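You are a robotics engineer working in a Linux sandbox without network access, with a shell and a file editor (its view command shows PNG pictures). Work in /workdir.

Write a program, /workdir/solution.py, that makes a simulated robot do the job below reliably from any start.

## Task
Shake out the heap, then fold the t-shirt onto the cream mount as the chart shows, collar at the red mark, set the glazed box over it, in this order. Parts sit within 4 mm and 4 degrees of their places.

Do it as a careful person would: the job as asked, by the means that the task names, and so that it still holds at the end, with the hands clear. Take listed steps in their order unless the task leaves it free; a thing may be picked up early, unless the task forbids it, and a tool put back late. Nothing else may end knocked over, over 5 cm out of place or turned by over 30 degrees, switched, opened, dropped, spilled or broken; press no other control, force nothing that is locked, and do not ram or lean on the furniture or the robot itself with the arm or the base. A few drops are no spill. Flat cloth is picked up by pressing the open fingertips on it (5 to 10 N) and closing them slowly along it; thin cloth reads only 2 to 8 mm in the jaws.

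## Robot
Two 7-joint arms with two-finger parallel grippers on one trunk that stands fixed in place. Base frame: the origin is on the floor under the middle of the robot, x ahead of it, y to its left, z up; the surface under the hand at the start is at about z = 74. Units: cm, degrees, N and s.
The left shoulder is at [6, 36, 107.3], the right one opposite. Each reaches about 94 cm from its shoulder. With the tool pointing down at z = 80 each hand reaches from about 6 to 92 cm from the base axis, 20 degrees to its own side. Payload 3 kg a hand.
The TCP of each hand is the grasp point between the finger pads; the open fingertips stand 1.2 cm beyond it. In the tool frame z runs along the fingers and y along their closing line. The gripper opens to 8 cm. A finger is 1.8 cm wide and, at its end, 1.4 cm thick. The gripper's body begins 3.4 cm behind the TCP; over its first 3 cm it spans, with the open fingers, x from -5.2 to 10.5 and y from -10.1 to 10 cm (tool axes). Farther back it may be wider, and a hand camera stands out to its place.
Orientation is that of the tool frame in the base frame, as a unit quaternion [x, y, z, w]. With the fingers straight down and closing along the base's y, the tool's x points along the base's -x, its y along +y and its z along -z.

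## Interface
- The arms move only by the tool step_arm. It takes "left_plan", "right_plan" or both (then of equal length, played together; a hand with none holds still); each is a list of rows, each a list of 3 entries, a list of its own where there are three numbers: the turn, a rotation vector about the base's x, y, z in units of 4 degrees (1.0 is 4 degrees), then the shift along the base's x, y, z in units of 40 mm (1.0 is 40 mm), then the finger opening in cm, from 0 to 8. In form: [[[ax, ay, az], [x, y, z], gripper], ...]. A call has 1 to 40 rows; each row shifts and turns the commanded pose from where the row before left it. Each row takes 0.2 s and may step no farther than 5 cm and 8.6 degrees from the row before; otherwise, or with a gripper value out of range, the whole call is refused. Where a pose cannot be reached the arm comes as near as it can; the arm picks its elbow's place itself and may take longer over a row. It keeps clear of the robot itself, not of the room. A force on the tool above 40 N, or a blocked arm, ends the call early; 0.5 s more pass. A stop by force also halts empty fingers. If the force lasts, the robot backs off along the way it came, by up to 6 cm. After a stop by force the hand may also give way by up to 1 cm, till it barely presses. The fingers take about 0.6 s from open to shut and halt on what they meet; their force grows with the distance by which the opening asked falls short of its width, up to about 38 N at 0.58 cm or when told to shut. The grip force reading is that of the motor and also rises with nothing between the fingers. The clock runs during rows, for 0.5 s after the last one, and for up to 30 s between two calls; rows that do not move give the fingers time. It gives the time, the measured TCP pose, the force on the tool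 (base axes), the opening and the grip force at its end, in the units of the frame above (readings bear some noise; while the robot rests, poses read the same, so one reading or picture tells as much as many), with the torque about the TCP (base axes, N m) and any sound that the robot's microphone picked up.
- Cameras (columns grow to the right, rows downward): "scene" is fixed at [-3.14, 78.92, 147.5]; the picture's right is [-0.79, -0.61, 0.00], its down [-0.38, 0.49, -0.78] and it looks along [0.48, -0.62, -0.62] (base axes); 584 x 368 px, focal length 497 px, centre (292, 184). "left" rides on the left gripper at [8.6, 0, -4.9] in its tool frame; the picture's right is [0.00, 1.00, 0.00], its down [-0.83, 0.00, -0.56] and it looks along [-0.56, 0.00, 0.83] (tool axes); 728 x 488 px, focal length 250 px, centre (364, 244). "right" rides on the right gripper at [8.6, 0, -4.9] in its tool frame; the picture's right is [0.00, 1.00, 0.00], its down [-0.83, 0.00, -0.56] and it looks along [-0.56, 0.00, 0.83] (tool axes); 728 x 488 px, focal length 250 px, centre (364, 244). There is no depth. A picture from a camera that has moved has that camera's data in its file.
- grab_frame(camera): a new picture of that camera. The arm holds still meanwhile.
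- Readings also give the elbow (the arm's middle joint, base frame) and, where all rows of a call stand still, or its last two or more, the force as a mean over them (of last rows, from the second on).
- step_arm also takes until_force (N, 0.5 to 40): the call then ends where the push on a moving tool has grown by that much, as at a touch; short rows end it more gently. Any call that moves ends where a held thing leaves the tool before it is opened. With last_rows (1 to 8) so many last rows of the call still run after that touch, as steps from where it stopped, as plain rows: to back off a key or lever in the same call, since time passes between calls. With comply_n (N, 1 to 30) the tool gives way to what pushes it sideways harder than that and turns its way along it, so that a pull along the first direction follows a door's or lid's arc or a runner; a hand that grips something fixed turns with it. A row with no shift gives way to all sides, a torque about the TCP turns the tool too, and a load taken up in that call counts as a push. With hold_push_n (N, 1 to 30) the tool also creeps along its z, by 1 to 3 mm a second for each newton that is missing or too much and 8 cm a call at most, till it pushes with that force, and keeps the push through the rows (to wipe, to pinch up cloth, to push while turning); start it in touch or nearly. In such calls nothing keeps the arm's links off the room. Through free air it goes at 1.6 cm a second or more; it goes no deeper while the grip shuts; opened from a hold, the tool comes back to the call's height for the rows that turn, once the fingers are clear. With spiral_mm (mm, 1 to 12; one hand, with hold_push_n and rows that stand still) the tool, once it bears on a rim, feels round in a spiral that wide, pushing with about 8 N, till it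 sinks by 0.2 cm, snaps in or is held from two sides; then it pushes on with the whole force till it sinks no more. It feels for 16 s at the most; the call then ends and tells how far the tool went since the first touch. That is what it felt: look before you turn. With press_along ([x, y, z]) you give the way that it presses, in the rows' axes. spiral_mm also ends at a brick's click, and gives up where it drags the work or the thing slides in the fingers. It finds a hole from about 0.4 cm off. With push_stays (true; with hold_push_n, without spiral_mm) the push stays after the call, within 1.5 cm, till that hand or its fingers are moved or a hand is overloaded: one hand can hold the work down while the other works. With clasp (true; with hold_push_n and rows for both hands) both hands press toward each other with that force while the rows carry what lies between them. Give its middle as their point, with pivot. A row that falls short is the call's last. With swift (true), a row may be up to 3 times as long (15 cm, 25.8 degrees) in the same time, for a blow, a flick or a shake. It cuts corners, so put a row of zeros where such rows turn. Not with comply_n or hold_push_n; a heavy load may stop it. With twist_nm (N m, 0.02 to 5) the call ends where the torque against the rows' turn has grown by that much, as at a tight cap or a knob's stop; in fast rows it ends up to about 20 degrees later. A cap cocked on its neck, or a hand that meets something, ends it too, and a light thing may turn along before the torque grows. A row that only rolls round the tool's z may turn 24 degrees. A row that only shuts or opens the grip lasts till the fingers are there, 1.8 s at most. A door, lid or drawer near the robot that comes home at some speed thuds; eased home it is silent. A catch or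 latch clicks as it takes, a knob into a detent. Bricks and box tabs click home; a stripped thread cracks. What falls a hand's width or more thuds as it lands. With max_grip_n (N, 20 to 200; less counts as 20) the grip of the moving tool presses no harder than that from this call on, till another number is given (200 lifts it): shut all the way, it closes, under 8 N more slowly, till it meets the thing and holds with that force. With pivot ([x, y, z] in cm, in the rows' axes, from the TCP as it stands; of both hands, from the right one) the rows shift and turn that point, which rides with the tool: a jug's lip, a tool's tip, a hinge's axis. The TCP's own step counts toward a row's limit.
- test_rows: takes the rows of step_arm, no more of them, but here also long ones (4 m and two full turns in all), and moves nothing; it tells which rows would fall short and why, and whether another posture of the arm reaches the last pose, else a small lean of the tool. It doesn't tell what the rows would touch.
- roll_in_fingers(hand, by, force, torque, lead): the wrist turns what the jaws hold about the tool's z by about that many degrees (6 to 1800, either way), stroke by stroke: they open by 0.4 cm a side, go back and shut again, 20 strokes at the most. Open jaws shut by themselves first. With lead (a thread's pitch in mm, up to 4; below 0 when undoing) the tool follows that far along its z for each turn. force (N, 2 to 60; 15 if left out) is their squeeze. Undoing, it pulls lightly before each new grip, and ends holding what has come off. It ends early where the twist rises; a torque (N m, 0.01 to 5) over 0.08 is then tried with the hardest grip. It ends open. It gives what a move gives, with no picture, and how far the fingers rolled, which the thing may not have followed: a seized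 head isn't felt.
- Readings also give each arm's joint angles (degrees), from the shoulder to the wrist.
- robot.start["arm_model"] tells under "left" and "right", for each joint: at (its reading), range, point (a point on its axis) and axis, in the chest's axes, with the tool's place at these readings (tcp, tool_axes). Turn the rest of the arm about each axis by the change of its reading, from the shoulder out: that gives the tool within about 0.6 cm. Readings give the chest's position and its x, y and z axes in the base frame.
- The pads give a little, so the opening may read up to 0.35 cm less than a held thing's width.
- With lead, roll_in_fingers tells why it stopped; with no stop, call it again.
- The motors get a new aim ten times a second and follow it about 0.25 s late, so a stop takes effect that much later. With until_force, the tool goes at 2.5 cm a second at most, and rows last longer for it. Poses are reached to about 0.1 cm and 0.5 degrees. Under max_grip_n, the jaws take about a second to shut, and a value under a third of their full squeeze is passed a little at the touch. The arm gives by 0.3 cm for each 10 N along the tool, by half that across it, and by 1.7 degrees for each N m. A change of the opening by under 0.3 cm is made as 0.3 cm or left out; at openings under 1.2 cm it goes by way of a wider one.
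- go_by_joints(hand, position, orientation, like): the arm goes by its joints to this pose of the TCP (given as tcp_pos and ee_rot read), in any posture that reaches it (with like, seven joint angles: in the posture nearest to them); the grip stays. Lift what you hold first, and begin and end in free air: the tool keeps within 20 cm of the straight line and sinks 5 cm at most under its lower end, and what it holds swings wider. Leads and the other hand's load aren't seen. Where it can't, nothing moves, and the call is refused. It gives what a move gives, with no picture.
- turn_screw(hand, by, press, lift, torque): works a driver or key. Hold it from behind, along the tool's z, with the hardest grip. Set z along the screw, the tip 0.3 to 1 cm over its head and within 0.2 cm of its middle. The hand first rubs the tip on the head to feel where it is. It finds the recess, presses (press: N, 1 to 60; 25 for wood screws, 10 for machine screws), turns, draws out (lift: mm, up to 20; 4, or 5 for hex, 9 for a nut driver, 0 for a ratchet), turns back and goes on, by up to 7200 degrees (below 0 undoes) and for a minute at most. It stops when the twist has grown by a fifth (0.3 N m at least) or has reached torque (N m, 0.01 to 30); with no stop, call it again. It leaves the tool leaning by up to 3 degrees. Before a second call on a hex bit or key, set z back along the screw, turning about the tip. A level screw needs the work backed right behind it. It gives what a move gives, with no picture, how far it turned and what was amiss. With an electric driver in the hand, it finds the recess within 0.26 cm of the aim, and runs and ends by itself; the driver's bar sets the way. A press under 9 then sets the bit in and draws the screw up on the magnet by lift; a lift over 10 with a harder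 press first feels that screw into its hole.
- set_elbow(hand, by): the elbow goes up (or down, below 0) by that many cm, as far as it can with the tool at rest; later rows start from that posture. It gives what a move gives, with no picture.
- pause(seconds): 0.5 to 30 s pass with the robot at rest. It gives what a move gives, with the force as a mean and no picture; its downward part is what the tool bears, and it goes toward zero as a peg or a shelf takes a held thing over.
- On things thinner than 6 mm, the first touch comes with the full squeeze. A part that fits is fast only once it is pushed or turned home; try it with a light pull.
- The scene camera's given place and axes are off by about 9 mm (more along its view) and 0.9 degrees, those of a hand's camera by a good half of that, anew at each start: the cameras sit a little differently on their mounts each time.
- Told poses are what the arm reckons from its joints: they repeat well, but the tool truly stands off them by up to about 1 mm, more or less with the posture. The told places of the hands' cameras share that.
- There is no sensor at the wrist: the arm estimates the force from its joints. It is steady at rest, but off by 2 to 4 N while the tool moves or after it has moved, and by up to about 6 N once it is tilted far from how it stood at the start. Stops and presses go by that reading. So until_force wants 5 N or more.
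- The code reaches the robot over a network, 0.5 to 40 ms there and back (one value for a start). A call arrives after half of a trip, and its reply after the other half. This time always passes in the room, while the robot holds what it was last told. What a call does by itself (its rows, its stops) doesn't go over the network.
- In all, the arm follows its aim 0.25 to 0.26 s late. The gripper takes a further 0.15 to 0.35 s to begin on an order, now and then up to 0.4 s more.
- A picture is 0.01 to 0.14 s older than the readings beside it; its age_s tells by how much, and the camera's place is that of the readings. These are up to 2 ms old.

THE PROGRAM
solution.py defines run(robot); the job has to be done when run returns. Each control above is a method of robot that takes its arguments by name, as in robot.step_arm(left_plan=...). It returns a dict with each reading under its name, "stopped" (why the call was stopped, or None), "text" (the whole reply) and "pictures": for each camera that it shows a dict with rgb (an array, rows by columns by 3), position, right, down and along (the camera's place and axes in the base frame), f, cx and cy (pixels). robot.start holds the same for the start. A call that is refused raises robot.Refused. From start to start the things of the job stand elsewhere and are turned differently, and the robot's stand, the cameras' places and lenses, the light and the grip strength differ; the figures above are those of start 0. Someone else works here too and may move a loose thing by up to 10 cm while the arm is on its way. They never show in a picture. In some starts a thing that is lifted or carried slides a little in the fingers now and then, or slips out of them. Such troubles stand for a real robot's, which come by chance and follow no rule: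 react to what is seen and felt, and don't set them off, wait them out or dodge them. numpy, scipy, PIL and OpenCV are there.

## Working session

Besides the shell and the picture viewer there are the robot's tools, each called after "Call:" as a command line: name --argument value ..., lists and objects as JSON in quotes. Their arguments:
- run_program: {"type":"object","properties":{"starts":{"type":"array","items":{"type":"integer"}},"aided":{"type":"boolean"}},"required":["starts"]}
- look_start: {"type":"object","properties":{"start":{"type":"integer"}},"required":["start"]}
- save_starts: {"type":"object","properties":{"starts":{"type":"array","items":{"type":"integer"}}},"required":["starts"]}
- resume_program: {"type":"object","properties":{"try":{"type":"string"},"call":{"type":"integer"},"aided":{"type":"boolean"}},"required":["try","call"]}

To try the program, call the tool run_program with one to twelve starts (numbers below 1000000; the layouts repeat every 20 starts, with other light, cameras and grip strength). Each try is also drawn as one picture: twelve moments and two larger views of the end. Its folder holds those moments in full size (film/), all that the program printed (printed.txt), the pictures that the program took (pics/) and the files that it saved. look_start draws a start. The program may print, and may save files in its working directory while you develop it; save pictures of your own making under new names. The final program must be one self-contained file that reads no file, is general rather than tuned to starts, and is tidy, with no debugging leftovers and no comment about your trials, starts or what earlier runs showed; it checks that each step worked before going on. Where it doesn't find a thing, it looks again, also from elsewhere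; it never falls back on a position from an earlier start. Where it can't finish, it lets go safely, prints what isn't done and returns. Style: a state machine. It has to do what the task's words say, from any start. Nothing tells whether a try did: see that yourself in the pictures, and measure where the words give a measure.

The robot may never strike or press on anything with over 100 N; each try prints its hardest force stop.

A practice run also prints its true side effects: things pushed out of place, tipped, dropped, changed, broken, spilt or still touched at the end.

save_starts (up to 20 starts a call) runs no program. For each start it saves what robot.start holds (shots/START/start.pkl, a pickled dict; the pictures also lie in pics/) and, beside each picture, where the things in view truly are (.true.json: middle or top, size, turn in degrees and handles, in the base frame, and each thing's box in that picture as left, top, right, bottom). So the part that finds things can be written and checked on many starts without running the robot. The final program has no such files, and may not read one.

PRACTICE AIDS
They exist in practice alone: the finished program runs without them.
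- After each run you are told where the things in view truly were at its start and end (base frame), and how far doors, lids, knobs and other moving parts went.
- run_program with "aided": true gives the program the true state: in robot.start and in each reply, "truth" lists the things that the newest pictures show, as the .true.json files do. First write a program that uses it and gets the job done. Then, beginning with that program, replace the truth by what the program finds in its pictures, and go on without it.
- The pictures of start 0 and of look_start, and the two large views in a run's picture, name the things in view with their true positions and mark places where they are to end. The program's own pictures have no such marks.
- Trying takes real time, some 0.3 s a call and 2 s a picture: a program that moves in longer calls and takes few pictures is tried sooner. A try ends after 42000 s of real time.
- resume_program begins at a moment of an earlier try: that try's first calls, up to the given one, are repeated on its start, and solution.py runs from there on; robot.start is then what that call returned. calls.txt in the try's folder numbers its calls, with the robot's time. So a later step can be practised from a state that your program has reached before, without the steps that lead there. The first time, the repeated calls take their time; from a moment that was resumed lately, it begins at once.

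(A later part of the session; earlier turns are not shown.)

```bash
cd /workdir; cat src/a_base.py src/d_move.py src/e_job.py
```

```text
"""Shake out a t-shirt, fold it onto the mount of a box frame and set the glazed box over it.

Units are cm, degrees, N and s, in the base frame. The shirt is spread on the table with its hem
toward the robot, folded there as the chart shows, and turned over as it is laid on the mount.
"""
import math
from dataclasses import dataclass, replace
from itertools import permutations, product

import cv2
import numpy as np
from scipy.ndimage import binary_dilation, binary_fill_holes, distance_transform_edt, map_coordinates
from scipy.optimize import least_squares
from scipy.spatial.transform import Rotation as Rot
from scipy.stats import theilslopes

HANDS = ("left", "right")
SIDE = {"left": 1, "right": -1}
OTHER = {"left": "right", "right": "left"}
UP = np.array([0.0, 0.0, 1.0])

TABLE = 74.0
BACK_TOP = TABLE + 0.9
MOUNT_TOP = TABLE + 1.5
MOUNT_SIZE = (22.0, 19.0)
BOX_SIZE = (24.8, 21.8)
BOX_HEIGHT = 7.0
BOX_WALL = 1.2


class Trouble(Exception):
    """A step did not work."""


# ---------------------------------------------------------------- geometry

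def about(axis, angle):
    return Rot.from_rotvec(np.asarray(axis, float) / np.linalg.norm(axis) * angle, degrees=True)


def tool(yaw=0.0, pitch=0.0, roll=0.0):
    """Fingers down, camera toward the robot. Pitch swings the tips to -x, roll to +y; then yaw."""
    return Rot.from_euler("ZXY", [yaw, roll, pitch], degrees=True) * Rot.from_quat([0, 1, 0, 0])


def heading(angle):
    return np.array([math.cos(math.radians(angle)), math.sin(math.radians(angle))])


def angle_of(v):
    return math.degrees(math.atan2(v[1], v[0]))


def wrap(angle, period=360.0, near=0.0):
    return (angle - near + period / 2) % period - period / 2 + near


def norm(v):
    return np.linalg.norm(v, axis=-1)


def at(xy, z):
    xy = np.asarray(xy, float)[..., :2]
    return np.concatenate([xy, np.full(xy.shape[:-1] + (1,), z)], axis=-1)


@dataclass
class Rect:
    """A level rectangle whose first side runs along yaw."""
    centre: np.ndarray
    yaw: float
    size: tuple
    z: float

    @property
    def axes(self):
        return np.array([heading(self.yaw), heading(self.yaw + 90)])

    def world(self, local):
        return self.centre + np.asarray(local, float) @ self.axes

    def local(self, points):
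        return (np.asarray(points, float)[..., :2] - self.centre) @ self.axes.T

    def border(self, count):
        """Points along the four sides and their outward normals, in the rectangle's own axes."""
        half, along = np.array(self.size) / 2, np.linspace(-0.88, 0.88, count)[:, None]
        normals = np.array([[1.0, 0], [0, 1], [-1, 0], [0, -1]])
        return np.vstack([(n + along * n[::-1]) * half for n in normals]), np.repeat(normals, count, axis=0)


# ---------------------------------------------------------------- motion

def pose(xy, z, yaw, pitch=0.0, roll=0.0):
    return np.array([xy[0], xy[1], z, yaw, pitch, roll], float)


def moved(start, x=0.0, y=0.0, z=0.0):
    return start + [x, y, z, 0, 0, 0]


def camera_over(xy, z, yaw=0.0, pitch=22.0):
    """The pose that puts a hand's camera at this place, with the fingers out of its view of what is below."""
    return pose(xy, z, yaw, pitch) - np.append(tool(yaw, pitch).apply([8.6, 0, -4.9]), [0, 0, 0])


def within_reach(hand, wish):
    """The pose, drawn toward the shoulder where the arm would be stretched."""
    out = wish[:3] - tool(*wish[3:]).apply([0, 0, 20.7]) - (6, 36 * SIDE[hand], 107.3)
    return moved(wish, *(out[:2] * min(0.0, math.sqrt(76 ** 2 - out[2] ** 2) / norm(out[:2]) - 1)))


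class Arms:
    """Queues rows for both hands and plays them. A pose is x, y, z, yaw, pitch and roll."""

    def __init__(self, robot):
        self.robot, self.reading = robot, robot.start
        self.pose = {hand: np.zeros(6) for hand in HANDS}
        self.gap = {hand: min(8.0, self.read(hand, "finger_gap")) for hand in HANDS}
        self.sent_gap = dict(self.gap)
        self.forget()

    def read(self, hand, name):
        return self.reading[f"{hand}_{name}"]

    def forget(self):
        """Drops the queued rows and goes on from where the hands are."""
        self.rows, self.used = [], set()
        for hand in HANDS:
            yaw, roll, pitch = (Rot.from_quat(self.read(hand, "ee_rot")) * tool().inv()).as_euler("ZXY", degrees=True)
            self.pose[hand] = np.array([*self.read(hand, "tcp_pos"), wrap(yaw, near=-60 * SIDE[hand]), pitch, roll])

    def row(self, poses, gap=None):
        entry = {}
        for hand in HANDS:
            old, new = self.pose[hand], poses.get(hand, self.pose[hand])
            if gap is not None and hand in poses:
                self.gap[hand] = float(gap)
            turn = (tool(*new[3:]) * tool(*old[3:]).inv()).as_rotvec(degrees=True)
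            entry[hand] = [(turn / 4).tolist(), ((new[:3] - old[:3]) / 4).tolist(), self.gap[hand]]
            self.pose[hand] = new
        self.rows.append(entry)
        self.used |= set(poses)
        return self

    def line(self, poses, gap=None, step=7.0, turn=16.0):
        starts = {hand: self.pose[hand] for hand in poses}
        changes = {hand: poses[hand] - starts[hand] for hand in poses}
        rows = max(math.ceil(max(norm(c[:3]) / step, norm(c[3:]) / turn, 0.5)) for c in changes.values())
        for share in np.arange(1, rows + 1) / rows:
            self.row({hand: starts[hand] + share * changes[hand] for hand in poses}, gap)
        return self

    def shift(self, hands, gap=None, step=7.0, **by):
        return self.line({hand: moved(self.pose[hand], **by) for hand in hands}, gap, step)

    def still(self, hands, gap=None, rows=1):
        for _ in range(rows):
            self.row({hand: self.pose[hand] for hand in hands}, gap)
        return self

    def plans(self, rows):
        return {f"{hand}_plan": [row[hand] for row in rows] for hand in self.used}

    def reachable(self):
        """Whether the queued rows could be run; they are dropped."""
        plans, self.gap = self.plans(self.rows[:40]), dict(self.sent_gap)
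        self.forget()
        return "fall short" not in self.robot.test_rows(**plans)["text"]

    def play(self, **options):
        """Runs the queued rows; raises Trouble where they are stopped or the hands don't arrive."""
        goals = {hand: self.pose[hand] for hand in self.used}
        self.send(options)
        if not options and self.missed(goals):
            self.line(goals, step=3.0, turn=6.0).send({})
            if self.missed(goals):
                raise Trouble("a hand did not reach its place")

    def missed(self, goals):
        return any(norm((self.pose[h] - goal)[:3]) > 1.2 or norm((self.pose[h] - goal)[3:]) > 5 for h, goal in goals.items())

    def send(self, options):
        self.sent_gap = dict(self.gap)
        try:
            for first in range(0, len(self.rows), 40):
                plans = self.plans(self.rows[first:first + 40])
                swift = any(norm(turn) > 2.14 or norm(shift) > 1.24 for plan in plans.values() for turn, shift, _ in plan)
                self.reading = self.robot.step_arm(**plans, **options, **({"swift": True} if swift else {}))
                if self.reading["stopped"]:
                    raise Trouble(self.reading["stopped"])
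        except self.robot.Refused as refusal:
            raise Trouble(str(refusal)) from refusal
        finally:
            self.forget()


@dataclass
class Bite:
    """A pinch of cloth: one finger presses on the spot, and the other comes to it from the outward direction."""
    spot: np.ndarray
    outward: float
    yaw: float  # of the two ways round for the hand, the one nearer to this is taken
    lean: float = 0.0
    opening: float = 4.0
    layers: int = 2
    floor: float = TABLE

    def pose(self, lift=0.0):
        """The open hand just above the cloth, rolled so that the outer finger reaches the lowest layer."""
        yaw = wrap(self.outward - 90, 180, self.yaw)
        roll = -0.7 * self.layers * (heading(self.outward) @ heading(yaw + 90))
        xy = self.spot + self.opening / 2 * heading(self.outward)
        return pose(xy, self.floor + 1.7 + 0.15 * self.layers + lift, yaw, self.lean, roll)


# ---------------------------------------------------------------- the job

CARRY_PITCH = 10.0  # leaning the hand keeps the elbow from folding to its limit
GRIPPER_CORNERS = [(x, side * y, -3.4) for x, y in ((-5.2, 10), (3.5, 10), (10.5, 5)) for side in (1, -1)]


def grip_height(pitch):
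    """How far above the rim the TCP stays, so that the inner finger clears the glass."""
    return 0.15 + 0.8 * math.sin(math.radians(pitch))


class Job:
    """Each state is a method that does one step, checks it and returns the next state."""

    def __init__(self, robot):
        self.robot, self.arms = robot, Arms(robot)
        self.fix = {hand: np.zeros(6) for hand in HANDS}
        self.tail = None  # the direction in which the shirt's lowest corner came to lie
        self.lifts = self.spreads = self.hem_tries = self.nudges = 0
        self.middle, self.box_in_hand = 0.0, False

    # ---- looking

    def view(self, hand):
        return View(self.robot.grab_frame(camera=hand)["pictures"][hand], self.fix[hand])

    def travel(self, poses, gap=None):
        """Queues a way to these poses that stays above what stands on the table."""
        arms, safe = self.arms, TABLE + 13
        low = [hand for hand in poses if arms.pose[hand][2] < safe - 1]
        if low:
            arms.line({hand: moved(arms.pose[hand], z=safe - arms.pose[hand][2]) for hand in low}, step=4.5)
        arms.line({hand: moved(p, z=max(0.0, safe - p[2])) for hand, p in poses.items()}, gap)
        if any(p[2] < safe for p in poses.values()):
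            arms.line(poses, step=4.5)
        return arms

    def look(self, hand, where, gap=8, **others):
        self.travel({hand: within_reach(hand, where), **others}, gap).still([hand]).send({})
        return self.view(hand)

    def look_at(self, hand, xy, height, **others):
        """A picture from above a place; one that is far off is seen aslant."""
        ahead = max(0.0, xy[0] - 56)
        return self.look(hand, camera_over((xy[0] - ahead, xy[1]), TABLE + height, pitch=22 - ahead / 2), **others)

    def find(self, hand, finder, near, height, name):
        """Looks for a rectangle from above a place, then from round about it; returns it and the view."""
        for offset in ((0, 0), (4, 12), (4, -12), (-8, 0)):
            view = self.look_at(hand, np.add(near, offset), height)
            rect = finder(view)
            if rect:
                return rect, view
        raise Trouble(f"the {name} is not to be seen")

    def calibrate(self, hand, finder, near, name):
        """Learns how the hand's camera sits from four views of a rectangle; returns that and the views."""
        rect, first = self.find(hand, finder, near, 44, name)
        views = [first] + [self.look(hand, camera_over(rect.centre + offset, rect.z + height, -SIDE[hand] * yaw))
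                           for yaw, height, offset in ((170, 31, (2, -6)), (85, 25, (5, 0)), (0, 31, (-3, 7)))]
        rects = [fit_rect(view, rect, sides=4) or finder(view) for view in views]
        found = all(rects) and fit_camera(views, [replace(r, yaw=wrap(r.yaw, 180, rect.yaw)) for r in rects])
        if not found:
            raise Trouble(f"the {hand} camera's views do not agree")
        self.fix[hand] = found[0]
        return found[1], views

    def survey(self):
        starts = {"left": (45, 55), "right": (45, -8)}
        self.travel({hand: camera_over(xy, TABLE + 44) for hand, xy in starts.items()}, gap=8).play()
        self.mount, _ = self.calibrate("left", find_mount, starts["left"], "mount")
        self.box, views = self.calibrate("right", find_box, starts["right"], "box")
        self.front, self.right, self.back = table_edges(views)
        self.middle = max(self.right + 25, 0.0)
        self.bay = np.array([self.front + 30, self.right + 12])
        self.shirt_y = self.mount.centre[1] - 33
        return self.park_box
```

```bash
cd /workdir; cat src/f_shirt.py
```

```text
    # ---- handling cloth

    def rest(self, hand):
        return {hand: pose((self.front + 22, self.middle + 44 * SIDE[hand]), TABLE + 30, 0)}

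    def see_shirt(self, height=0.4):
        """The shirt's outline from above where it was left, else from other places along the table."""
        for y in (self.shirt_y, self.middle + 30, self.middle, self.mount.centre[1]):
            hand = "left" if y > self.middle + 12 else "right"
            view = self.look(hand, camera_over((self.front + 15, y), TABLE + 38), **self.rest(OTHER[hand]))
            shape = Shape(view, TABLE + height, self.far + 2)
            if shape.whole:
                self.shirt_y = y
                return shape
        raise Trouble("the shirt is not to be seen")

    def overreach(self, where):
        """By how much a hand in this pose would reach into the chart or the parked box."""
        x, y, z = (where[:3] + tool(*where[3:]).apply(GRIPPER_CORNERS)).T
        limit = self.far + 0.36 * (z - TABLE)
        limit = np.where(z < self.box.z + 0.8, np.minimum(limit, self.box.centre[0] - BOX_SIZE[1] / 2), limit)
        return np.where(y < self.mount.centre[1] - 4, x + 1.0 - limit, -np.inf).max()

    def approach(self, bites):
        """Queues the way to above the bites; two hands come in from their own sides."""
        hovers = {hand: bite.pose(lift=8) for hand, bite in bites.items()}
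        opening = max(bite.opening for bite in bites.values())
        if len(bites) == 2:
            self.travel({hand: moved(p, y=10 * SIDE[hand], z=4) for hand, p in hovers.items()}, opening)
        else:
            (hand, hover), = hovers.items()
            self.travel({hand: moved(hover, z=4), **self.rest(OTHER[hand])}, opening)
        return self.arms.line(hovers)

    def choose(self, options, then=None):
        """The first set of bites that the hands can reach, together with the move that is to follow."""
        for bites in options:
            if all(self.overreach(bite.pose(lift=-0.6)) < 0 for bite in bites.values()):
                self.approach(bites).line({hand: bite.pose(lift=-0.6) for hand, bite in bites.items()})
                self.arms.line({hand: pose(bite.spot, *self.arms.pose[hand][2:]) for hand, bite in bites.items()})
                if then:
                    then()
                if self.arms.reachable():
                    return bites
        raise Trouble("the hands can't get at the cloth")

    def pinch(self, bites, shape=None):
        """Presses the fingers on the cloth and shuts them; with a shape, first checks that it still lies so."""
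        arms, hands = self.arms, list(bites)
        self.approach(bites)
        if shape:
            arms.still(hands).play()
            if not all(shape.matches(self.view(hand), bite.spot) for hand, bite in bites.items()):
                raise Trouble("the shirt is no longer where it was seen")
        arms.line({hand: bite.pose(lift=1.5) for hand, bite in bites.items()}, step=3.5)
        arms.line({hand: bite.pose() for hand, bite in bites.items()}).play()
        starts, opening = dict(arms.pose), arms.gap[hands[0]]
        arms.still(hands, rows=3)
        for share in np.linspace(0.2, 1, 5):
            way = -self.SLIDE * share * opening / 2
            arms.row({hand: moved(starts[hand], *(way * heading(bites[hand].outward))) for hand in hands}, opening * (1 - share))
        arms.still(hands).play(hold_push_n=7)
        self.check_hold(hands)

    def check_hold(self, hands):
        if any(self.arms.read(hand, "finger_gap") < 0.08 for hand in hands):
            raise Trouble("the cloth is not between the fingers")

    def let_go(self, hands, wipe=(0, 0)):
        """Opens the fingers a little, wipes the pinched edge flat, and takes the hands up and apart."""
        arms = self.arms
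        self.check_hold(hands)
        arms.still(hands, gap=2.6).shift(hands, step=1.2, x=wipe[0], y=wipe[1])
        arms.shift(hands, step=2, z=4).shift(hands, z=7)
        if len(hands) == 2:
            arms.line({hand: moved(arms.pose[hand], y=12 * SIDE[hand]) for hand in hands})
        arms.play()

    def shake(self, hands):
        self.arms.still(hands)
        for way in (5, -10, 10, -5):
            self.arms.row({hand: moved(self.arms.pose[hand], z=way) for hand in hands})
        self.arms.still(hands).play()
        self.check_hold(hands)

    def loose_bites(self, hand, tip, pointing):
        """Ways to pinch up a tip of the cloth, with what each costs in turning away from the best one."""
        spot = tip - 3.2 * heading(pointing)
        spot[0] = np.clip(spot[0], self.front + 2, self.far - 5.5)
        on_mount = (np.abs(self.mount.local(spot)) < np.array(MOUNT_SIZE) / 2 + 4).all()
        for yaw in (0, 45, 90, 135):
            outward = wrap(90 - yaw * SIDE[hand], 180, pointing)
            bite = Bite(spot, outward, -yaw * SIDE[hand], opening=4.5, floor=MOUNT_TOP if on_mount else TABLE)
            yield abs(outward - pointing) + 0.4 * yaw, bite

    def pair_at(self, x, z, span, yaw=0.0, pitch=0.0):
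        """Both hands side by side over the middle of the work place."""
        return {hand: pose((x, self.middle + side * span / 2), z, -side * yaw, pitch) for hand, side in SIDE.items()}

    def hang_pair(self, x, z, stretch, yaw, pitch=0.0):
        """Queues the way up to where the cloth hangs between the hands; returns the distance between them."""
        arms = self.arms
        span = norm((arms.pose["left"] - arms.pose["right"])[:2]) + stretch
        arms.shift(HANDS, step=3.5, z=7).line(self.pair_at(x, z, span, yaw, pitch))
        return span

    # ---- spreading the shirt

    def sort_out(self):
        """Looks at the shirt and picks the move that brings it nearer to lying flat and face down."""
        self.shape = shape = self.see_shirt(0.6 if self.lifts else 1.5)
        self.folds = {}
        if self.tail is None:
            return self.shake_out
        if self.hem_tries and self.lies_flat(shape):
            return self.fold_sides
        self.hem = shape.hem()
        if self.hem and self.hem_tries < 2:
            return self.lay_by_hem
        tip, _ = shape.corner(self.tail)
        return self.spread if self.spreads < 3 and norm(shape.outline - tip).max() > 28.5 else self.shake_out

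    def lies_flat(self, shape):
        frame, short, misfit = fit_shirt(shape, {})
        sleeves = shape.extent(frame, 1, 15, 34)
        return (max(misfit) < 1.0 and abs(short) < 3.5 and abs(frame.yaw) < 12 and shape.star < 2
                and min(-sleeves[0], sleeves[1]) > SHIRT_HALF_WIDTH + 1.2)

    def shake_out(self):
        """Lifts the shirt by a tip, shakes it and trails it along the table, so that its lowest corner comes out."""
        arms, shape = self.arms, self.shape
        ways = (90, 135, 180, 225, 270) if self.tail is None else [self.tail]
        tip, pointing = max((shape.corner(way) for way in ways), key=lambda corner: norm(corner[0] - shape.centre))
        hand = "left" if tip[1] > self.middle else "right"
        options = sorted(self.loose_bites(hand, tip, pointing), key=lambda option: option[0])
        self.pinch(self.choose({hand: bite} for _, bite in options))
        side, x = SIDE[hand], self.front + 17
        self.lifts, self.spreads, self.hem_tries, self.tail = self.lifts + 1, 0, 0, 90 * side
        arms.line({hand: moved(arms.pose[hand], x=0.3 * (x - arms.pose[hand][0]), z=12)}, step=4)
        arms.line({hand: pose((x, self.middle + 22 * side), TABLE + 45, -60 * side, 15)})
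        self.shake([hand])
        self.shirt_y = self.middle
        arms.shift([hand], z=-4).line({hand: pose((x, self.middle - 18 * side), TABLE + 2.5, -90 * side)}, step=5.5).play()
        self.let_go([hand])
        return self.sort_out

    def spread(self):
        """Hangs the shirt from its last lowest corner and the one farthest from that; in the end these are the sleeves."""
        arms, shape = self.arms, self.shape
        tip = shape.corner(self.tail)
        other = shape.outline[norm(shape.outline - tip[0]).argmax()]
        right, left = sorted([tip, shape.corner(angle_of(other - tip[0]), other)], key=lambda corner: corner[0][1])
        options = sorted(product(self.loose_bites("left", *left), self.loose_bites("right", *right)), key=lambda o: o[0][0] + o[1][0])
        self.spreads += 1

        def hang():
            return self.hang_pair(self.front + 16, TABLE + 37, 1.2, 0, 10)

        self.pinch(self.choose(({"left": a, "right": b} for (_, a), (_, b) in options), hang))
        self.lifts, self.hem_tries, self.tail, span = self.lifts + 1, 0, 180, hang()
        self.shake(HANDS)
        arms.line(self.pair_at(self.front + 2, TABLE + 28, span, pitch=25)).still(HANDS)
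        arms.line(self.pair_at(self.far - 6.5, TABLE + 2.5, span, pitch=5), step=4.5).play()
        self.let_go(HANDS)
        return self.sort_out

    def hem_bites(self, depth):
        corners, outward = self.hem
        corners = sorted((tip for tip, _ in corners), key=lambda tip: -tip[1])
        for hand, tip, other in zip(HANDS, corners, corners[::-1]):
            along = wrap(angle_of(tip - other), near=outward)
            spot = tip - depth * heading(outward) - 1.5 * heading(along)
            spot[0] = max(spot[0], self.front + 1)
            yield hand, Bite(spot, outward + np.sign(along - outward) * self.SPLAY, -90 * SIDE[hand], opening=depth + 1.2)

    def lay_by_hem(self):
        """Hangs the shirt from its hem, shakes it and lays it toward the robot."""
        arms, far, yaw = self.arms, self.far - 1.5, 90 + self.SPLAY
        self.hem_tries += 1

        def hang():
            return self.hang_pair(far - 4, TABLE + 41, 0.7, yaw)

        self.pinch(self.choose((dict(self.hem_bites(depth)) for depth in (2.5, 4)), hang))
        self.lifts, self.tail, span = self.lifts + 1, 0, hang()
        near = np.clip(far - 33, self.front + 1.5, self.front + 4.5)
        self.shake(HANDS)
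        arms.line(self.pair_at(far, TABLE + 34, span, yaw), step=4).still(HANDS)
        arms.line(self.pair_at(near + 10, TABLE + 10.5, span, yaw), step=4.5).play()
        if any(star_area(self.view(hand), self.far) > 2.5 for hand in HANDS):
            return self.flip_hem
        arms.line(self.pair_at(near, TABLE + 1.9, span, yaw), step=3.5).play()
        self.let_go(HANDS, wipe=(-self.WIPE, 0))
        return self.sort_out

    def flip_hem(self):
        """The shirt came down face up: carries one corner of the hem over the other, so that the hands swap corners."""
        arms = self.arms
        width = norm((arms.pose["left"] - arms.pose["right"])[:2])
        pivot = np.array([self.front + 7, self.middle + 9])

        def round_pivot(angle, slack=0.0):
            y, z = (width - slack) * heading(angle)
            return {"left": pose(pivot + (4 * (1 - angle / 180), y), TABLE + 2.2 + z, -90, np.interp(angle, [90, 180], [0, 25]))}

        arms.line({"right": pose(pivot, TABLE + 1.9, 90), **round_pivot(30, 0.5)}, step=4.5).play()
        arms.still(["right"], gap=2.6).line({"right": moved(arms.pose["right"], y=-3, z=5)}, step=3)
        arms.line({"right": moved(arms.pose["right"], x=6, y=-16, z=7)}).line(self.rest("right"), step=10)
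        for angle in range(45, 181, 15):
            arms.row(round_pivot(angle, np.interp(angle, [45, 90, 150, 180], [1, 4, 1, -4])))
        arms.play()
        carried = arms.pose["left"][:2]
        self.let_go(["left"])
        self.shape = shape = self.see_shirt(0.6)
        corners = [shape.corner(135, pivot, 9), shape.corner(235, carried, 6)]
        if abs(norm(corners[0][0] - corners[1][0]) - 2 * SHIRT_HALF_WIDTH + 1) > 4.5:
            raise Trouble("the hem did not turn over")
        self.hem, self.hem_tries = (corners, angle_of(corners[0][0] - corners[1][0]) + 90), 0
        return self.lay_by_hem

    # ---- folding

    def fold_over(self, crease, inward, landing):
        """Queues arcs that carry the pinched cloth over a crease to its mirror image, ending at the landing height."""
        starts = dict(self.arms.pose)
        radii = {hand: (crease - start[:2]) @ heading(inward) for hand, start in starts.items()}
        rows = max(8, math.ceil(1.1 * max(radii.values())))
        for share in np.arange(1, rows + 1) / rows:
            cos, sin = heading(180 * share)
            self.arms.row({hand: moved(starts[hand], *(radius * (1 - cos) * heading(inward)),
                                       0.8 * radius * sin + (landing - starts[hand][2]) * min(1, 3 * share))
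                           for hand, radius in radii.items()})
        return self.arms

    def fold_sides(self):
        """Folds one side in with its sleeve: one hand takes it at the hem, the other at the sleeve's tip."""
        shape = self.see_shirt()
        frame, short, misfit = fit_shirt(shape, self.folds)
        self.note("sides", shape, frame, short, misfit)
        if max(misfit[:2]) > 2.5:
            raise Trouble("the shirt does not lie as it should")
        if len(self.folds) == 2:
            self.shape, self.frame = shape, frame
            return self.fold_hem
        side = -1 if self.folds else 1
        outward, half = frame.yaw + 90 * side, FOLDED_SIZE[1] / 2
        v = max(short + 1.6, self.front + 1.4 - frame.world((0, side * 10))[0])
        edge = side * shape.extent(frame, 1, v - 0.5, v + 2.5)[side > 0]
        corner = frame.world((v, side * (edge - 2.3)))
        sleeve = frame.local(shape.corner(outward + 10 * side)[0])
        sleeve = frame.world((min(sleeve[0], 26), sleeve[1] - side * 3))
        own = "left" if side > 0 else "right"

        def fold():
            return self.fold_over(frame.world((0, side * half)), outward + 180, TABLE + 2.1 + 0.3 * len(self.folds))

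        options = ({far: Bite(sleeve, outward, 0, lean, 3.6), OTHER[far]: Bite(corner, outward, 0, -lean, 3.6)}
                   for lean, far in product((0, 8, 15), (own, OTHER[own])))
        self.pinch(self.choose(options, fold), shape)
        fold().play()
        self.let_go(HANDS, wipe=-self.WIPE * heading(outward))
        self.folds[side] = half
        return self.fold_sides

    def fold_hem(self):
        """Folds the hem up to the collar, after drawing the shirt far enough from the chart for the hands to fit."""
        arms, shape, frame = self.arms, self.shape, self.frame
        low, high = shape.extent(frame, 1, 2, 6)
        inward, landing = frame.yaw, TABLE + 3.1
        crease = SHIRT_LENGTH - FOLDED_SIZE[0] + 0.4

        def bites(gap, lean):
            for hand, side in SIDE.items():
                across = (low + high) / 2 + side * gap / 2
                v = max(shape.extent(frame, 0, across - 1, across + 1)[0] + 2.6, self.front + 1 - frame.world((0, across))[0])
                yield hand, Bite(frame.world((v, across)), inward + 180, -90 * side, -lean, layers=4)

        def fold():
            ends = [pose(frame.world((2 * crease + self.WIPE - frame.local(arms.pose[h])[0], 0)), landing, *arms.pose[h][3:]) for h in HANDS]
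            back = max(1.0, *(self.overreach(end) + 0.5 for end in ends))
            arms.shift(HANDS, z=1).shift(HANDS, step=2, x=-back * heading(inward)[0], y=-back * heading(inward)[1])
            return self.fold_over(frame.world((crease - back, 0)), inward, landing)

        gap = np.clip(high - low - 3, 11, 12.5)
        self.pinch(self.choose((dict(bites(gap + wider, lean)) for wider, lean in ((0, 8), (0, 14), (1, 10))), fold), shape)
        fold().play()
        self.let_go(HANDS, wipe=self.WIPE * heading(inward))
        return self.turn_over

    def turn_over(self):
        """Lifts the folded shirt by its fold, turns it round and lays it face up on the mount."""
        arms, depth = self.arms, 3.2
        shape = self.see_shirt(0.9)
        packet, excess = fit_packet(shape, self.frame.yaw, TABLE)
        self.note("packet", shape, packet, excess)
        if np.abs(np.subtract(packet.size, FOLDED_SIZE)).max() > 6:
            raise Trouble("the shirt is not folded neatly")
        reach = packet.size[0] / 2 - depth
        bite = Bite(packet.world((-reach, 0)), packet.yaw + 180, -90, opening=5.2, layers=8)
        self.pinch(self.choose([{"left": bite}]), shape)
        mount, hang = replace(self.mount, yaw=wrap(self.mount.yaw, 180)), packet.size[0] - depth + 1.2
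        start = arms.pose["left"]
        for angle in range(10, 91, 10):
            cos, sin = heading(angle)
            arms.row({"left": moved(start, *(0.6 * hang * (1 - cos) * heading(packet.yaw)), (hang + 3) * sin)})
        arms.line({"left": pose(mount.centre + (2, -20), MOUNT_TOP + hang + 5, 0)}, step=5, turn=10)
        arms.line({"left": pose(mount.world((hang - reach + 2, 0)), MOUNT_TOP + hang + 3, mount.yaw + 90)}, step=4, turn=10)
        arms.still(["left"], rows=2).play()
        self.shirt_y = mount.centre[1]
        self.note("hanging")
        for share in np.linspace(0, 1, 13):
            z = MOUNT_TOP + 2.6 + (hang - 1.5) * (1 - share ** 1.3)
            arms.row({"left": pose(mount.world(((hang + 2) * (1 - share) - reach, 0)), z, mount.yaw + 90)})
        arms.play()
        self.let_go(["left"], wipe=-self.WIPE * heading(mount.yaw))
        return self.centre_shirt

    def centre_shirt(self):
        """Checks the folded shirt on the mount, and slides it under the fingertips till it lies square in the middle."""
        arms = self.arms
        self.mount, view = self.find("left", find_mount, self.mount.centre, 31, "mount")
        mount = replace(self.mount, yaw=wrap(self.mount.yaw, 180))
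        shape = Shape(view, MOUNT_TOP + 0.7, mount.centre[0] + 15)
        packet, excess = fit_packet(shape, mount.yaw, MOUNT_TOP)
        self.note("on mount", shape, packet, excess, mount.local(packet.centre))
        if norm(packet.centre - mount.centre) < 0.3 and abs(packet.yaw - mount.yaw) < 2.5 or self.nudges >= 2:
            return self.fetch_box
        self.nudges += 1
        self.travel({"left": pose(packet.centre, MOUNT_TOP + 3.6, packet.yaw)}, gap=8).play()
        arms.still(["left"], rows=5).line({"left": pose(mount.centre, arms.pose["left"][2], mount.yaw)}, step=0.3, turn=1.5)
        arms.still(["left"]).play(hold_push_n=5)
        arms.shift(["left"], step=2, z=4).play()
        return self.centre_shirt
```

```bash
cd /workdir; cat src/b_see.py src/c_cloth.py
```

```text
# ---------------------------------------------------------------- pictures

class View:
    """A hand camera's picture. Its fix is the camera's offset and turn from where it is told to be."""

    def __init__(self, picture, fix):
        self.picture = picture
        self.rgb = cv2.GaussianBlur(picture["rgb"].astype(np.float32), (0, 0), 0.8) + 4.0
        self.f, self.middle = picture["f"], np.array([picture["cx"], picture["cy"]]) - 0.5
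        self.correct(fix)

    def correct(self, fix):
        told = np.array([self.picture[k] for k in ("right", "down", "along")]).T
        self.position = self.picture["position"] + told @ fix[:3]
        self.axes = told @ Rot.from_rotvec(fix[3:], degrees=True).as_matrix()

    def project(self, points):
        local = (points - self.position) @ self.axes
        return self.f * local[..., :2] / np.maximum(local[..., 2:], 1e-3) + self.middle

    def ground(self, pixels, z):
        rays = at((pixels - self.middle) / self.f, 1.0) @ self.axes.T
        return (self.position + rays * ((z - self.position[2]) / rays[..., 2])[..., None])[..., :2]

    def sample(self, points):
        """Colours seen at a 2-d array of points, and whether each is in the picture."""
        pixels = self.project(points).astype(np.float32)
        inside = ((pixels > 1) & (pixels < np.array(self.rgb.shape[1::-1]) - 2)).all(axis=-1)
        return cv2.remap(self.rgb, pixels, None, cv2.INTER_LINEAR, borderMode=cv2.BORDER_REPLICATE), inside


class Grid:
    """A map of the table seen from above: rows run along x, columns along y."""

    def __init__(self, cell):
        self.cell, self.origin = cell, np.array([5.0, -45.0])
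        self.points = self.world(np.moveaxis(np.indices((int(95 / cell), int(155 / cell))), 0, -1))

    def world(self, cells):
        return self.origin + self.cell * np.asarray(cells, float)

    def outline(self, mask):
        contour = max(cv2.findContours(mask.astype(np.uint8), cv2.RETR_EXTERNAL, cv2.CHAIN_APPROX_NONE)[0], key=len)
        return self.world(contour[:, 0, ::-1])


COARSE, FINE = Grid(0.5), Grid(0.2)


def search_rect(view, size, z, bands):
    """The level rectangle that best matches bands of (from, to, weight), measured outward from its edge."""
    colours, inside = view.sample(at(COARSE.points, z))
    blue = np.log(colours[..., 2])
    blue = np.where(inside, blue, np.median(blue[inside])).astype(np.float32)
    reach = int((norm(np.array(size)) / 2 + 4) / COARSE.cell)
    offsets = (np.moveaxis(np.indices((2 * reach + 1,) * 2), 0, -1) - reach) * COARSE.cell
    best_score, best = -np.inf, None
    for yaw in range(-90, 90, 4):
        rect = Rect(np.zeros(2), yaw, size, z)
        outward = np.abs(rect.local(offsets)) - np.array(size) / 2
        halves = []
        for axis in (0, 1):
            masks = [(outward[..., axis] >= a) & (outward[..., axis] < b) & (outward[..., 1 - axis] < 0) for a, b, _ in bands]
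            kernel = sum(weight * mask / mask.sum() for mask, (_, _, weight) in zip(masks, bands))
            halves.append(cv2.filter2D(blue, -1, kernel.astype(np.float32)))
        score = np.minimum(*halves) + 0.3 * np.maximum(*halves)
        cell = np.unravel_index(score.argmax(), score.shape)
        if score[cell] > best_score:
            best_score, best = score[cell], replace(rect, centre=COARSE.world(cell))
    return best


def edge_points(view, rect, reach, count=24):
    """Where bright turns dark across the rectangle's border: pixels, with the outward normal of their side."""
    spots, normals = rect.border(count)
    steps = np.arange(-reach - 0.25, reach + 0.25, 0.03)
    colours, inside = view.sample(at(rect.world(spots[:, None] + steps[:, None] * normals[:, None]), rect.z))
    blue = colours[..., 2]
    fall = blue[:, :-12] - blue[:, 12:]
    peak, rows = fall.argmax(axis=1), np.arange(len(spots))
    near = np.abs(np.arange(fall.shape[1]) - peak[:, None]) < 12
    weights = np.maximum(fall - 0.6 * fall[rows, peak][:, None], 1e-6) * near
    offsets = (weights * steps[6:-6]).sum(axis=1) / weights.sum(axis=1)
    good = inside.all(axis=1) & (fall[rows, peak] > 0.1 * blue[rows, peak])
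    return view.project(at(rect.world(spots + offsets[:, None] * normals), rect.z))[good], normals[good]


def edge_errors(view, rect, pixels, normals):
    local = rect.local(view.ground(pixels, rect.z))
    return (local * normals).sum(axis=1) - np.abs(normals) @ np.array(rect.size) / 2


def fit_rect(view, rect, sides=3):
    """The rectangle moved onto its edges in the picture; None where fewer of its sides show."""
    for reach in (1.2, 0.6, 0.4):
        pixels, normals = edge_points(view, rect, reach)
        if len(pixels) < 14:
            return None

        def errors(p):
            return np.append(edge_errors(view, replace(rect, centre=p[:2], yaw=p[2]), pixels, normals) - p[3], p[3])

        fit = least_squares(errors, [*rect.centre, rect.yaw, 0.0], loss="cauchy", f_scale=0.12)
        rect = replace(rect, centre=fit.x[:2], yaw=fit.x[2])
    close = normals[np.abs(fit.fun[:-1]) < 0.2]
    shown = np.array([(close @ n > 0.5).sum() >= 8 for n in ([1, 0], [0, 1], [-1, 0], [0, -1])])
    return rect if shown.sum() >= sides and shown[::2].any() and shown[1::2].any() and abs(fit.x[3]) < 0.7 else None


def find_mount(view):
    return fit_rect(view, search_rect(view, MOUNT_SIZE, MOUNT_TOP, [(-2, 0, 0.5), (0, 1.5, -1), (2.2, 3.5, 0.5)]))


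def find_box(view, foot=TABLE):
    return fit_rect(view, search_rect(view, BOX_SIZE, foot + BOX_HEIGHT, [(-2.6, -1.6, -0.5), (-1.2, 0, 1), (0.4, 1.5, -0.5)]))


def fit_camera(views, rects):
    """The camera's fix, and the rectangle, that make several views of it agree; None if they don't."""
    edges = [edge_points(view, rect, 0.4) for view, rect in zip(views, rects)]

    def errors(p, scale):
        rect, parts = replace(rects[0], centre=p[6:8], yaw=p[8]), []
        for view, edge in zip(views, edges):
            view.correct(p[:6])
            parts.append(edge_errors(view, rect, *edge) - p[9] * (view.position[2] - rect.z) / 30)
        parts = np.concatenate(parts)
        return np.concatenate([np.sign(parts) * scale * np.sqrt(np.log1p((parts / scale) ** 2)), 0.1 * p[:6], p[9:]])

    p = [*np.zeros(6), *np.mean([rect.centre for rect in rects], axis=0), rects[0].yaw, 0.0]
    for scale in (1.0, 0.2, 0.05):
        p = least_squares(errors, p, args=(scale,)).x
    if np.median(np.abs(errors(p, 1.0))) > 0.06 or np.abs(p[:6]).max() > 2.8:
        return None
    return p[:6], replace(rects[0], centre=p[6:8], yaw=p[8])


def rim_heights(views, box):
    """The heights of the rim's four corners, from views taken from different places."""
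    edges = [edge_points(view, box, 0.9) for view in views]

    def errors(p):
        rect, parts = replace(box, centre=p[:2], yaw=p[2]), []
        for view, (pixels, normals) in zip(views, edges):
            z = p[3] + rect.local(view.ground(pixels, p[3])) @ p[4:6]
            parts.append(edge_errors(view, replace(rect, z=z), pixels, normals) - p[6])
        return np.concatenate(parts)

    p = least_squares(errors, [*box.centre, box.yaw, box.z, 0, 0, 0], loss="cauchy", f_scale=0.08).x
    corners = np.array([[1, 1], [1, -1], [-1, 1], [-1, -1]]) * np.array(box.size) / 2
    return replace(box, centre=p[:2], yaw=p[2]), p[3] + corners @ p[4:6]


def wood_mask(view):
    """The bare table top on the coarse grid; cloth lying on it counts too."""
    colours, inside = view.sample(at(COARSE.points, TABLE))
    warmth = np.log(colours[..., 0] / colours[..., 2])
    below = inside & (norm(COARSE.points - view.position[:2]) < 26)
    wood = np.median(warmth[below & (warmth > 0.35) & (warmth < 0.85)])
    mask = (inside & (warmth > wood - 0.13) & (colours[..., 1] > 30)).astype(np.uint8)
    return cv2.morphologyEx(mask, cv2.MORPH_OPEN, np.ones((3, 3), np.uint8)) > 0


def largest(mask):
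    count, labels, stats, _ = cv2.connectedComponentsWithStats(mask.astype(np.uint8), connectivity=4)
    return labels == 1 + stats[1:, cv2.CC_STAT_AREA].argmax() if count > 1 else mask


def table_edges(views):
    """The x of the table's front edge, the y of its right end and the x of its back edge."""
    top = largest(sum(wood_mask(view).astype(int) for view in views) >= 2)
    xs, ys = COARSE.points[:, 0, 0], COARSE.points[0, :, 1]
    front = np.median(xs[top.argmax(axis=0)][top.sum(axis=0) > 20])
    right = np.median(ys[top.argmax(axis=1)][top.sum(axis=1) > 20])
    corner = (ys > right + 2) & (ys < right + 16)
    return front, right, np.percentile(xs[::-1][top[::-1].argmax(axis=0)][corner], 70)


def free_depth(view, front, y_low, y_high):
    """The x at which the first thing stands behind the free strip of table between two y."""
    xs, ys = COARSE.points[:, 0, 0], COARSE.points[0, :, 1]
    taken = ~wood_mask(view)[:, (ys > y_low) & (ys < y_high)]
    taken[xs < front + 28] = False
    return np.percentile(xs[taken.argmax(axis=0)], 20) - COARSE.cell / 2


# ---------------------------------------------------------------- the shirt in pictures

SHIRT_LENGTH = 33.0
SHIRT_HALF_WIDTH = 12.3
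SHIRT_TOP = ((0, 32.0), (4.2, 33.0), (12.3, 29.0))  # neck, collar and shoulder: across from the middle, up from the hem
FOLDED_SIZE = (18.0, 15.0)


def cloth_masks(view, z):
    """The shirt and the star on its front, on the fine grid, and the cells that the picture covers."""
    colours, inside = view.sample(at(FINE.points, z))
    red, green, blue = np.moveaxis(np.log(colours), -1, 0)
    yellow = 2 * green - red - blue
    wood = inside & (red - blue > 0.3) & (yellow < 0.33)
    cloth = inside & (yellow > np.median(yellow[wood]) + 0.22) & (red - blue > 0.7)
    cloth = cv2.morphologyEx(cloth.astype(np.uint8), cv2.MORPH_OPEN, np.ones((3, 3), np.uint8))
    beside = cv2.morphologyEx(cloth, cv2.MORPH_CLOSE, np.ones((31, 31), np.uint8)) > 0
    star = inside & beside & (blue - red > 0.28) & (colours[..., 2] > 45)
    return cv2.morphologyEx(cloth | star, cv2.MORPH_CLOSE, np.ones((3, 3), np.uint8)) > 0, star, inside


def star_area(view, far):
    return (cloth_masks(view, TABLE + 1)[1] & (FINE.points[..., 0] < far)).sum() * FINE.cell ** 2


class Shape:
    """The shirt as it is seen from above, in front of a given x."""

    def __init__(self, view, z, far):
        cloth, star, inside = cloth_masks(view, z)
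        self.z, self.mask = z, binary_fill_holes(largest(cloth & (FINE.points[..., 0] < far)))
        self.area, self.star = (self.mask.sum() * FINE.cell ** 2, (star & self.mask).sum() * FINE.cell ** 2)
        self.whole = self.area > 60 and inside[binary_dilation(self.mask, iterations=3)].all()
        if self.area > 0:
            self.points, self.outline = FINE.points[self.mask], FINE.outline(self.mask)
            self.centre = self.points.mean(axis=0)

    def corner(self, direction, near=None, radius=4.0):
        """The outline's farthest point in a direction, and the way in which the cloth points there."""
        points = self.outline if near is None else self.outline[norm(self.outline - near) < radius]
        if not len(points):
            raise Trouble("a corner of the shirt is not where it was laid")
        reach = points @ heading(direction)
        tip = points[reach.argmax()]
        tip = points[(reach > reach.max() - 0.25) & (norm(points - tip) < 2)].mean(axis=0)
        return tip, angle_of(tip - self.points[norm(self.points - tip) < 5].mean(axis=0))

    def matches(self, view, point):
        """Whether a close view shows the cloth round a point as this shape has it."""
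        cloth, _, inside = cloth_masks(view, self.z)
        near = inside & (norm(FINE.points - point) < 5)
        return (cloth == self.mask)[near].mean() > 0.8

    def hem(self):
        """The two corners of a straight edge as long as the hem, with square sides, and its outward direction."""
        ring = self.outline
        bends = cv2.approxPolyDP(ring.astype(np.float32), 0.45, True)[:, 0]
        bends = [int(norm(ring - bend).argmin()) for bend in bends]
        best_error, best = 1.0, None
        for first, last in permutations(bends, 2):
            a, b = ring[first], ring[last]
            width = norm(b - a)
            if abs(width - 2 * SHIRT_HALF_WIDTH) > 3.2:
                continue
            frame = Rect((a + b) / 2, angle_of(b - a), (width, 0), TABLE)
            local = frame.local(np.roll(ring, -first, axis=0))
            inward = np.sign(frame.local(self.centre)[1])
            edge, rest = np.split(local * [1, inward], [(last - first) % len(ring)])
            sides = [part[:np.argmax(norm(part - part[0]) > 5.5) + 1] for part in (rest, rest[::-1])]
            slants = [angle_of((side[-1] - side[len(side) // 4]) * [sign, 1]) - 90 for side, sign in zip(sides, (1, -1))]
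            error = max(np.abs(edge[:, 1]).max() / 1.6, np.abs(slants).max() / 30, abs(sum(slants)) / 42)
            error += abs(width - 2 * SHIRT_HALF_WIDTH) / 12
            if error < best_error:
                best_error, best = error, (a, b, frame.yaw - 90 * inward)
        if not best:
            return None
        a, b, outward = best
        diagonals = [outward + wrap(angle_of(p - q) - outward) / 2 for p, q in ((a, b), (b, a))]
        return [(self.corner(d, p)[0], d) for p, d in zip((a, b), diagonals)], outward

    def distance(self, points):
        """How far points lie outside the outline; below zero inside."""
        if not hasattr(self, "field"):
            self.field = FINE.cell * (distance_transform_edt(~self.mask) - distance_transform_edt(self.mask))
        return map_coordinates(self.field, ((points - FINE.origin) / FINE.cell).T, order=1, mode="nearest")

    def extent(self, frame, axis, low, high):
        """The least and the greatest place of the cloth along one of the frame's axes, within a band of the other."""
        local = frame.local(self.points)
        band = local[(local[:, 1 - axis] >= low) & (local[:, 1 - axis] <= high), axis]
        return (band.min(), band.max()) if len(band) else (np.nan, np.nan)


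def fit_shirt(shape, folds, yaw=0.0):
    """Fits the shirt's outline, without the sleeves and with the sides folded as given (side: distance).

    Returns its frame (origin at the middle of the hem, first axis toward the collar), by how much
    the hem falls short, and the misfit of the top, of the sides and of the hem.
    """
    halves = {side: folds.get(side, SHIRT_HALF_WIDTH) for side in (1, -1)}
    across = np.arange(1.0 - min(halves[-1], 11), min(halves[1], 11) - 0.9, 0.5)
    top = np.column_stack([np.interp(np.abs(across), *zip(*SHIRT_TOP)), across])
    hem = np.column_stack([np.zeros_like(across), across])
    sides = np.array([(v, side * half) for side, half in halves.items() for v in np.arange(4, 28 if side in folds else 15, 0.5)])
    weights = np.where(np.abs(sides[:, 1]) < SHIRT_HALF_WIDTH, 0.4, 1.0)

    def parts(p):
        frame = Rect(p[:2], p[2], (0, 0), TABLE)
        return [shape.distance(frame.world(points)) for points in (top, sides, hem + [p[3], 0])]

    def errors(p):
        on_top, on_sides, on_hem = parts(p)
        return np.concatenate([on_top, weights * on_sides, 0.4 * on_hem, [0.1 * p[3]]])

    p = [*(shape.centre - 16.5 * heading(yaw) - (halves[1] - halves[-1]) * 0.65 * heading(yaw + 90)), yaw, 0.0]
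    for scale in (2.0, 0.5):
        p = least_squares(errors, p, loss="soft_l1", f_scale=scale, x_scale=[1, 1, 4, 1]).x
    return Rect(p[:2], p[2], (0, 0), TABLE), p[3], [np.percentile(np.abs(part), 85) for part in parts(p)]


def fit_packet(shape, yaw, z):
    """The rectangle that a folded shirt fills, and by how much the cloth sticks out of it."""
    rect = Rect(shape.centre, yaw, (0, 0), z)
    for _ in range(3):
        half = np.ptp(rect.local(shape.points), axis=0) / 2
        along, across = np.linspace(-0.7, 0.6, 14) * half[0], np.linspace(-0.7, 0.7, 14) * half[1]
        sides = np.array([shape.extent(rect, 1, v - 0.3, v + 0.3) for v in along])
        ends = np.array([shape.extent(rect, 0, u - 0.3, u + 0.3) for u in across])
        low = np.array([np.nanmedian(ends[:, 0]), np.nanmedian(sides[:, 0])])
        high = np.array([np.nanpercentile(ends[:, 1], 75), np.nanmedian(sides[:, 1])])
        slope = theilslopes(np.nan_to_num(sides.mean(axis=1)), along)[0]
        rect = Rect(rect.world((low + high) / 2), rect.yaw + math.degrees(slope), tuple(high - low), z)
    return rect, (np.abs(rect.local(shape.outline)) - np.array(rect.size) / 2).max()
```

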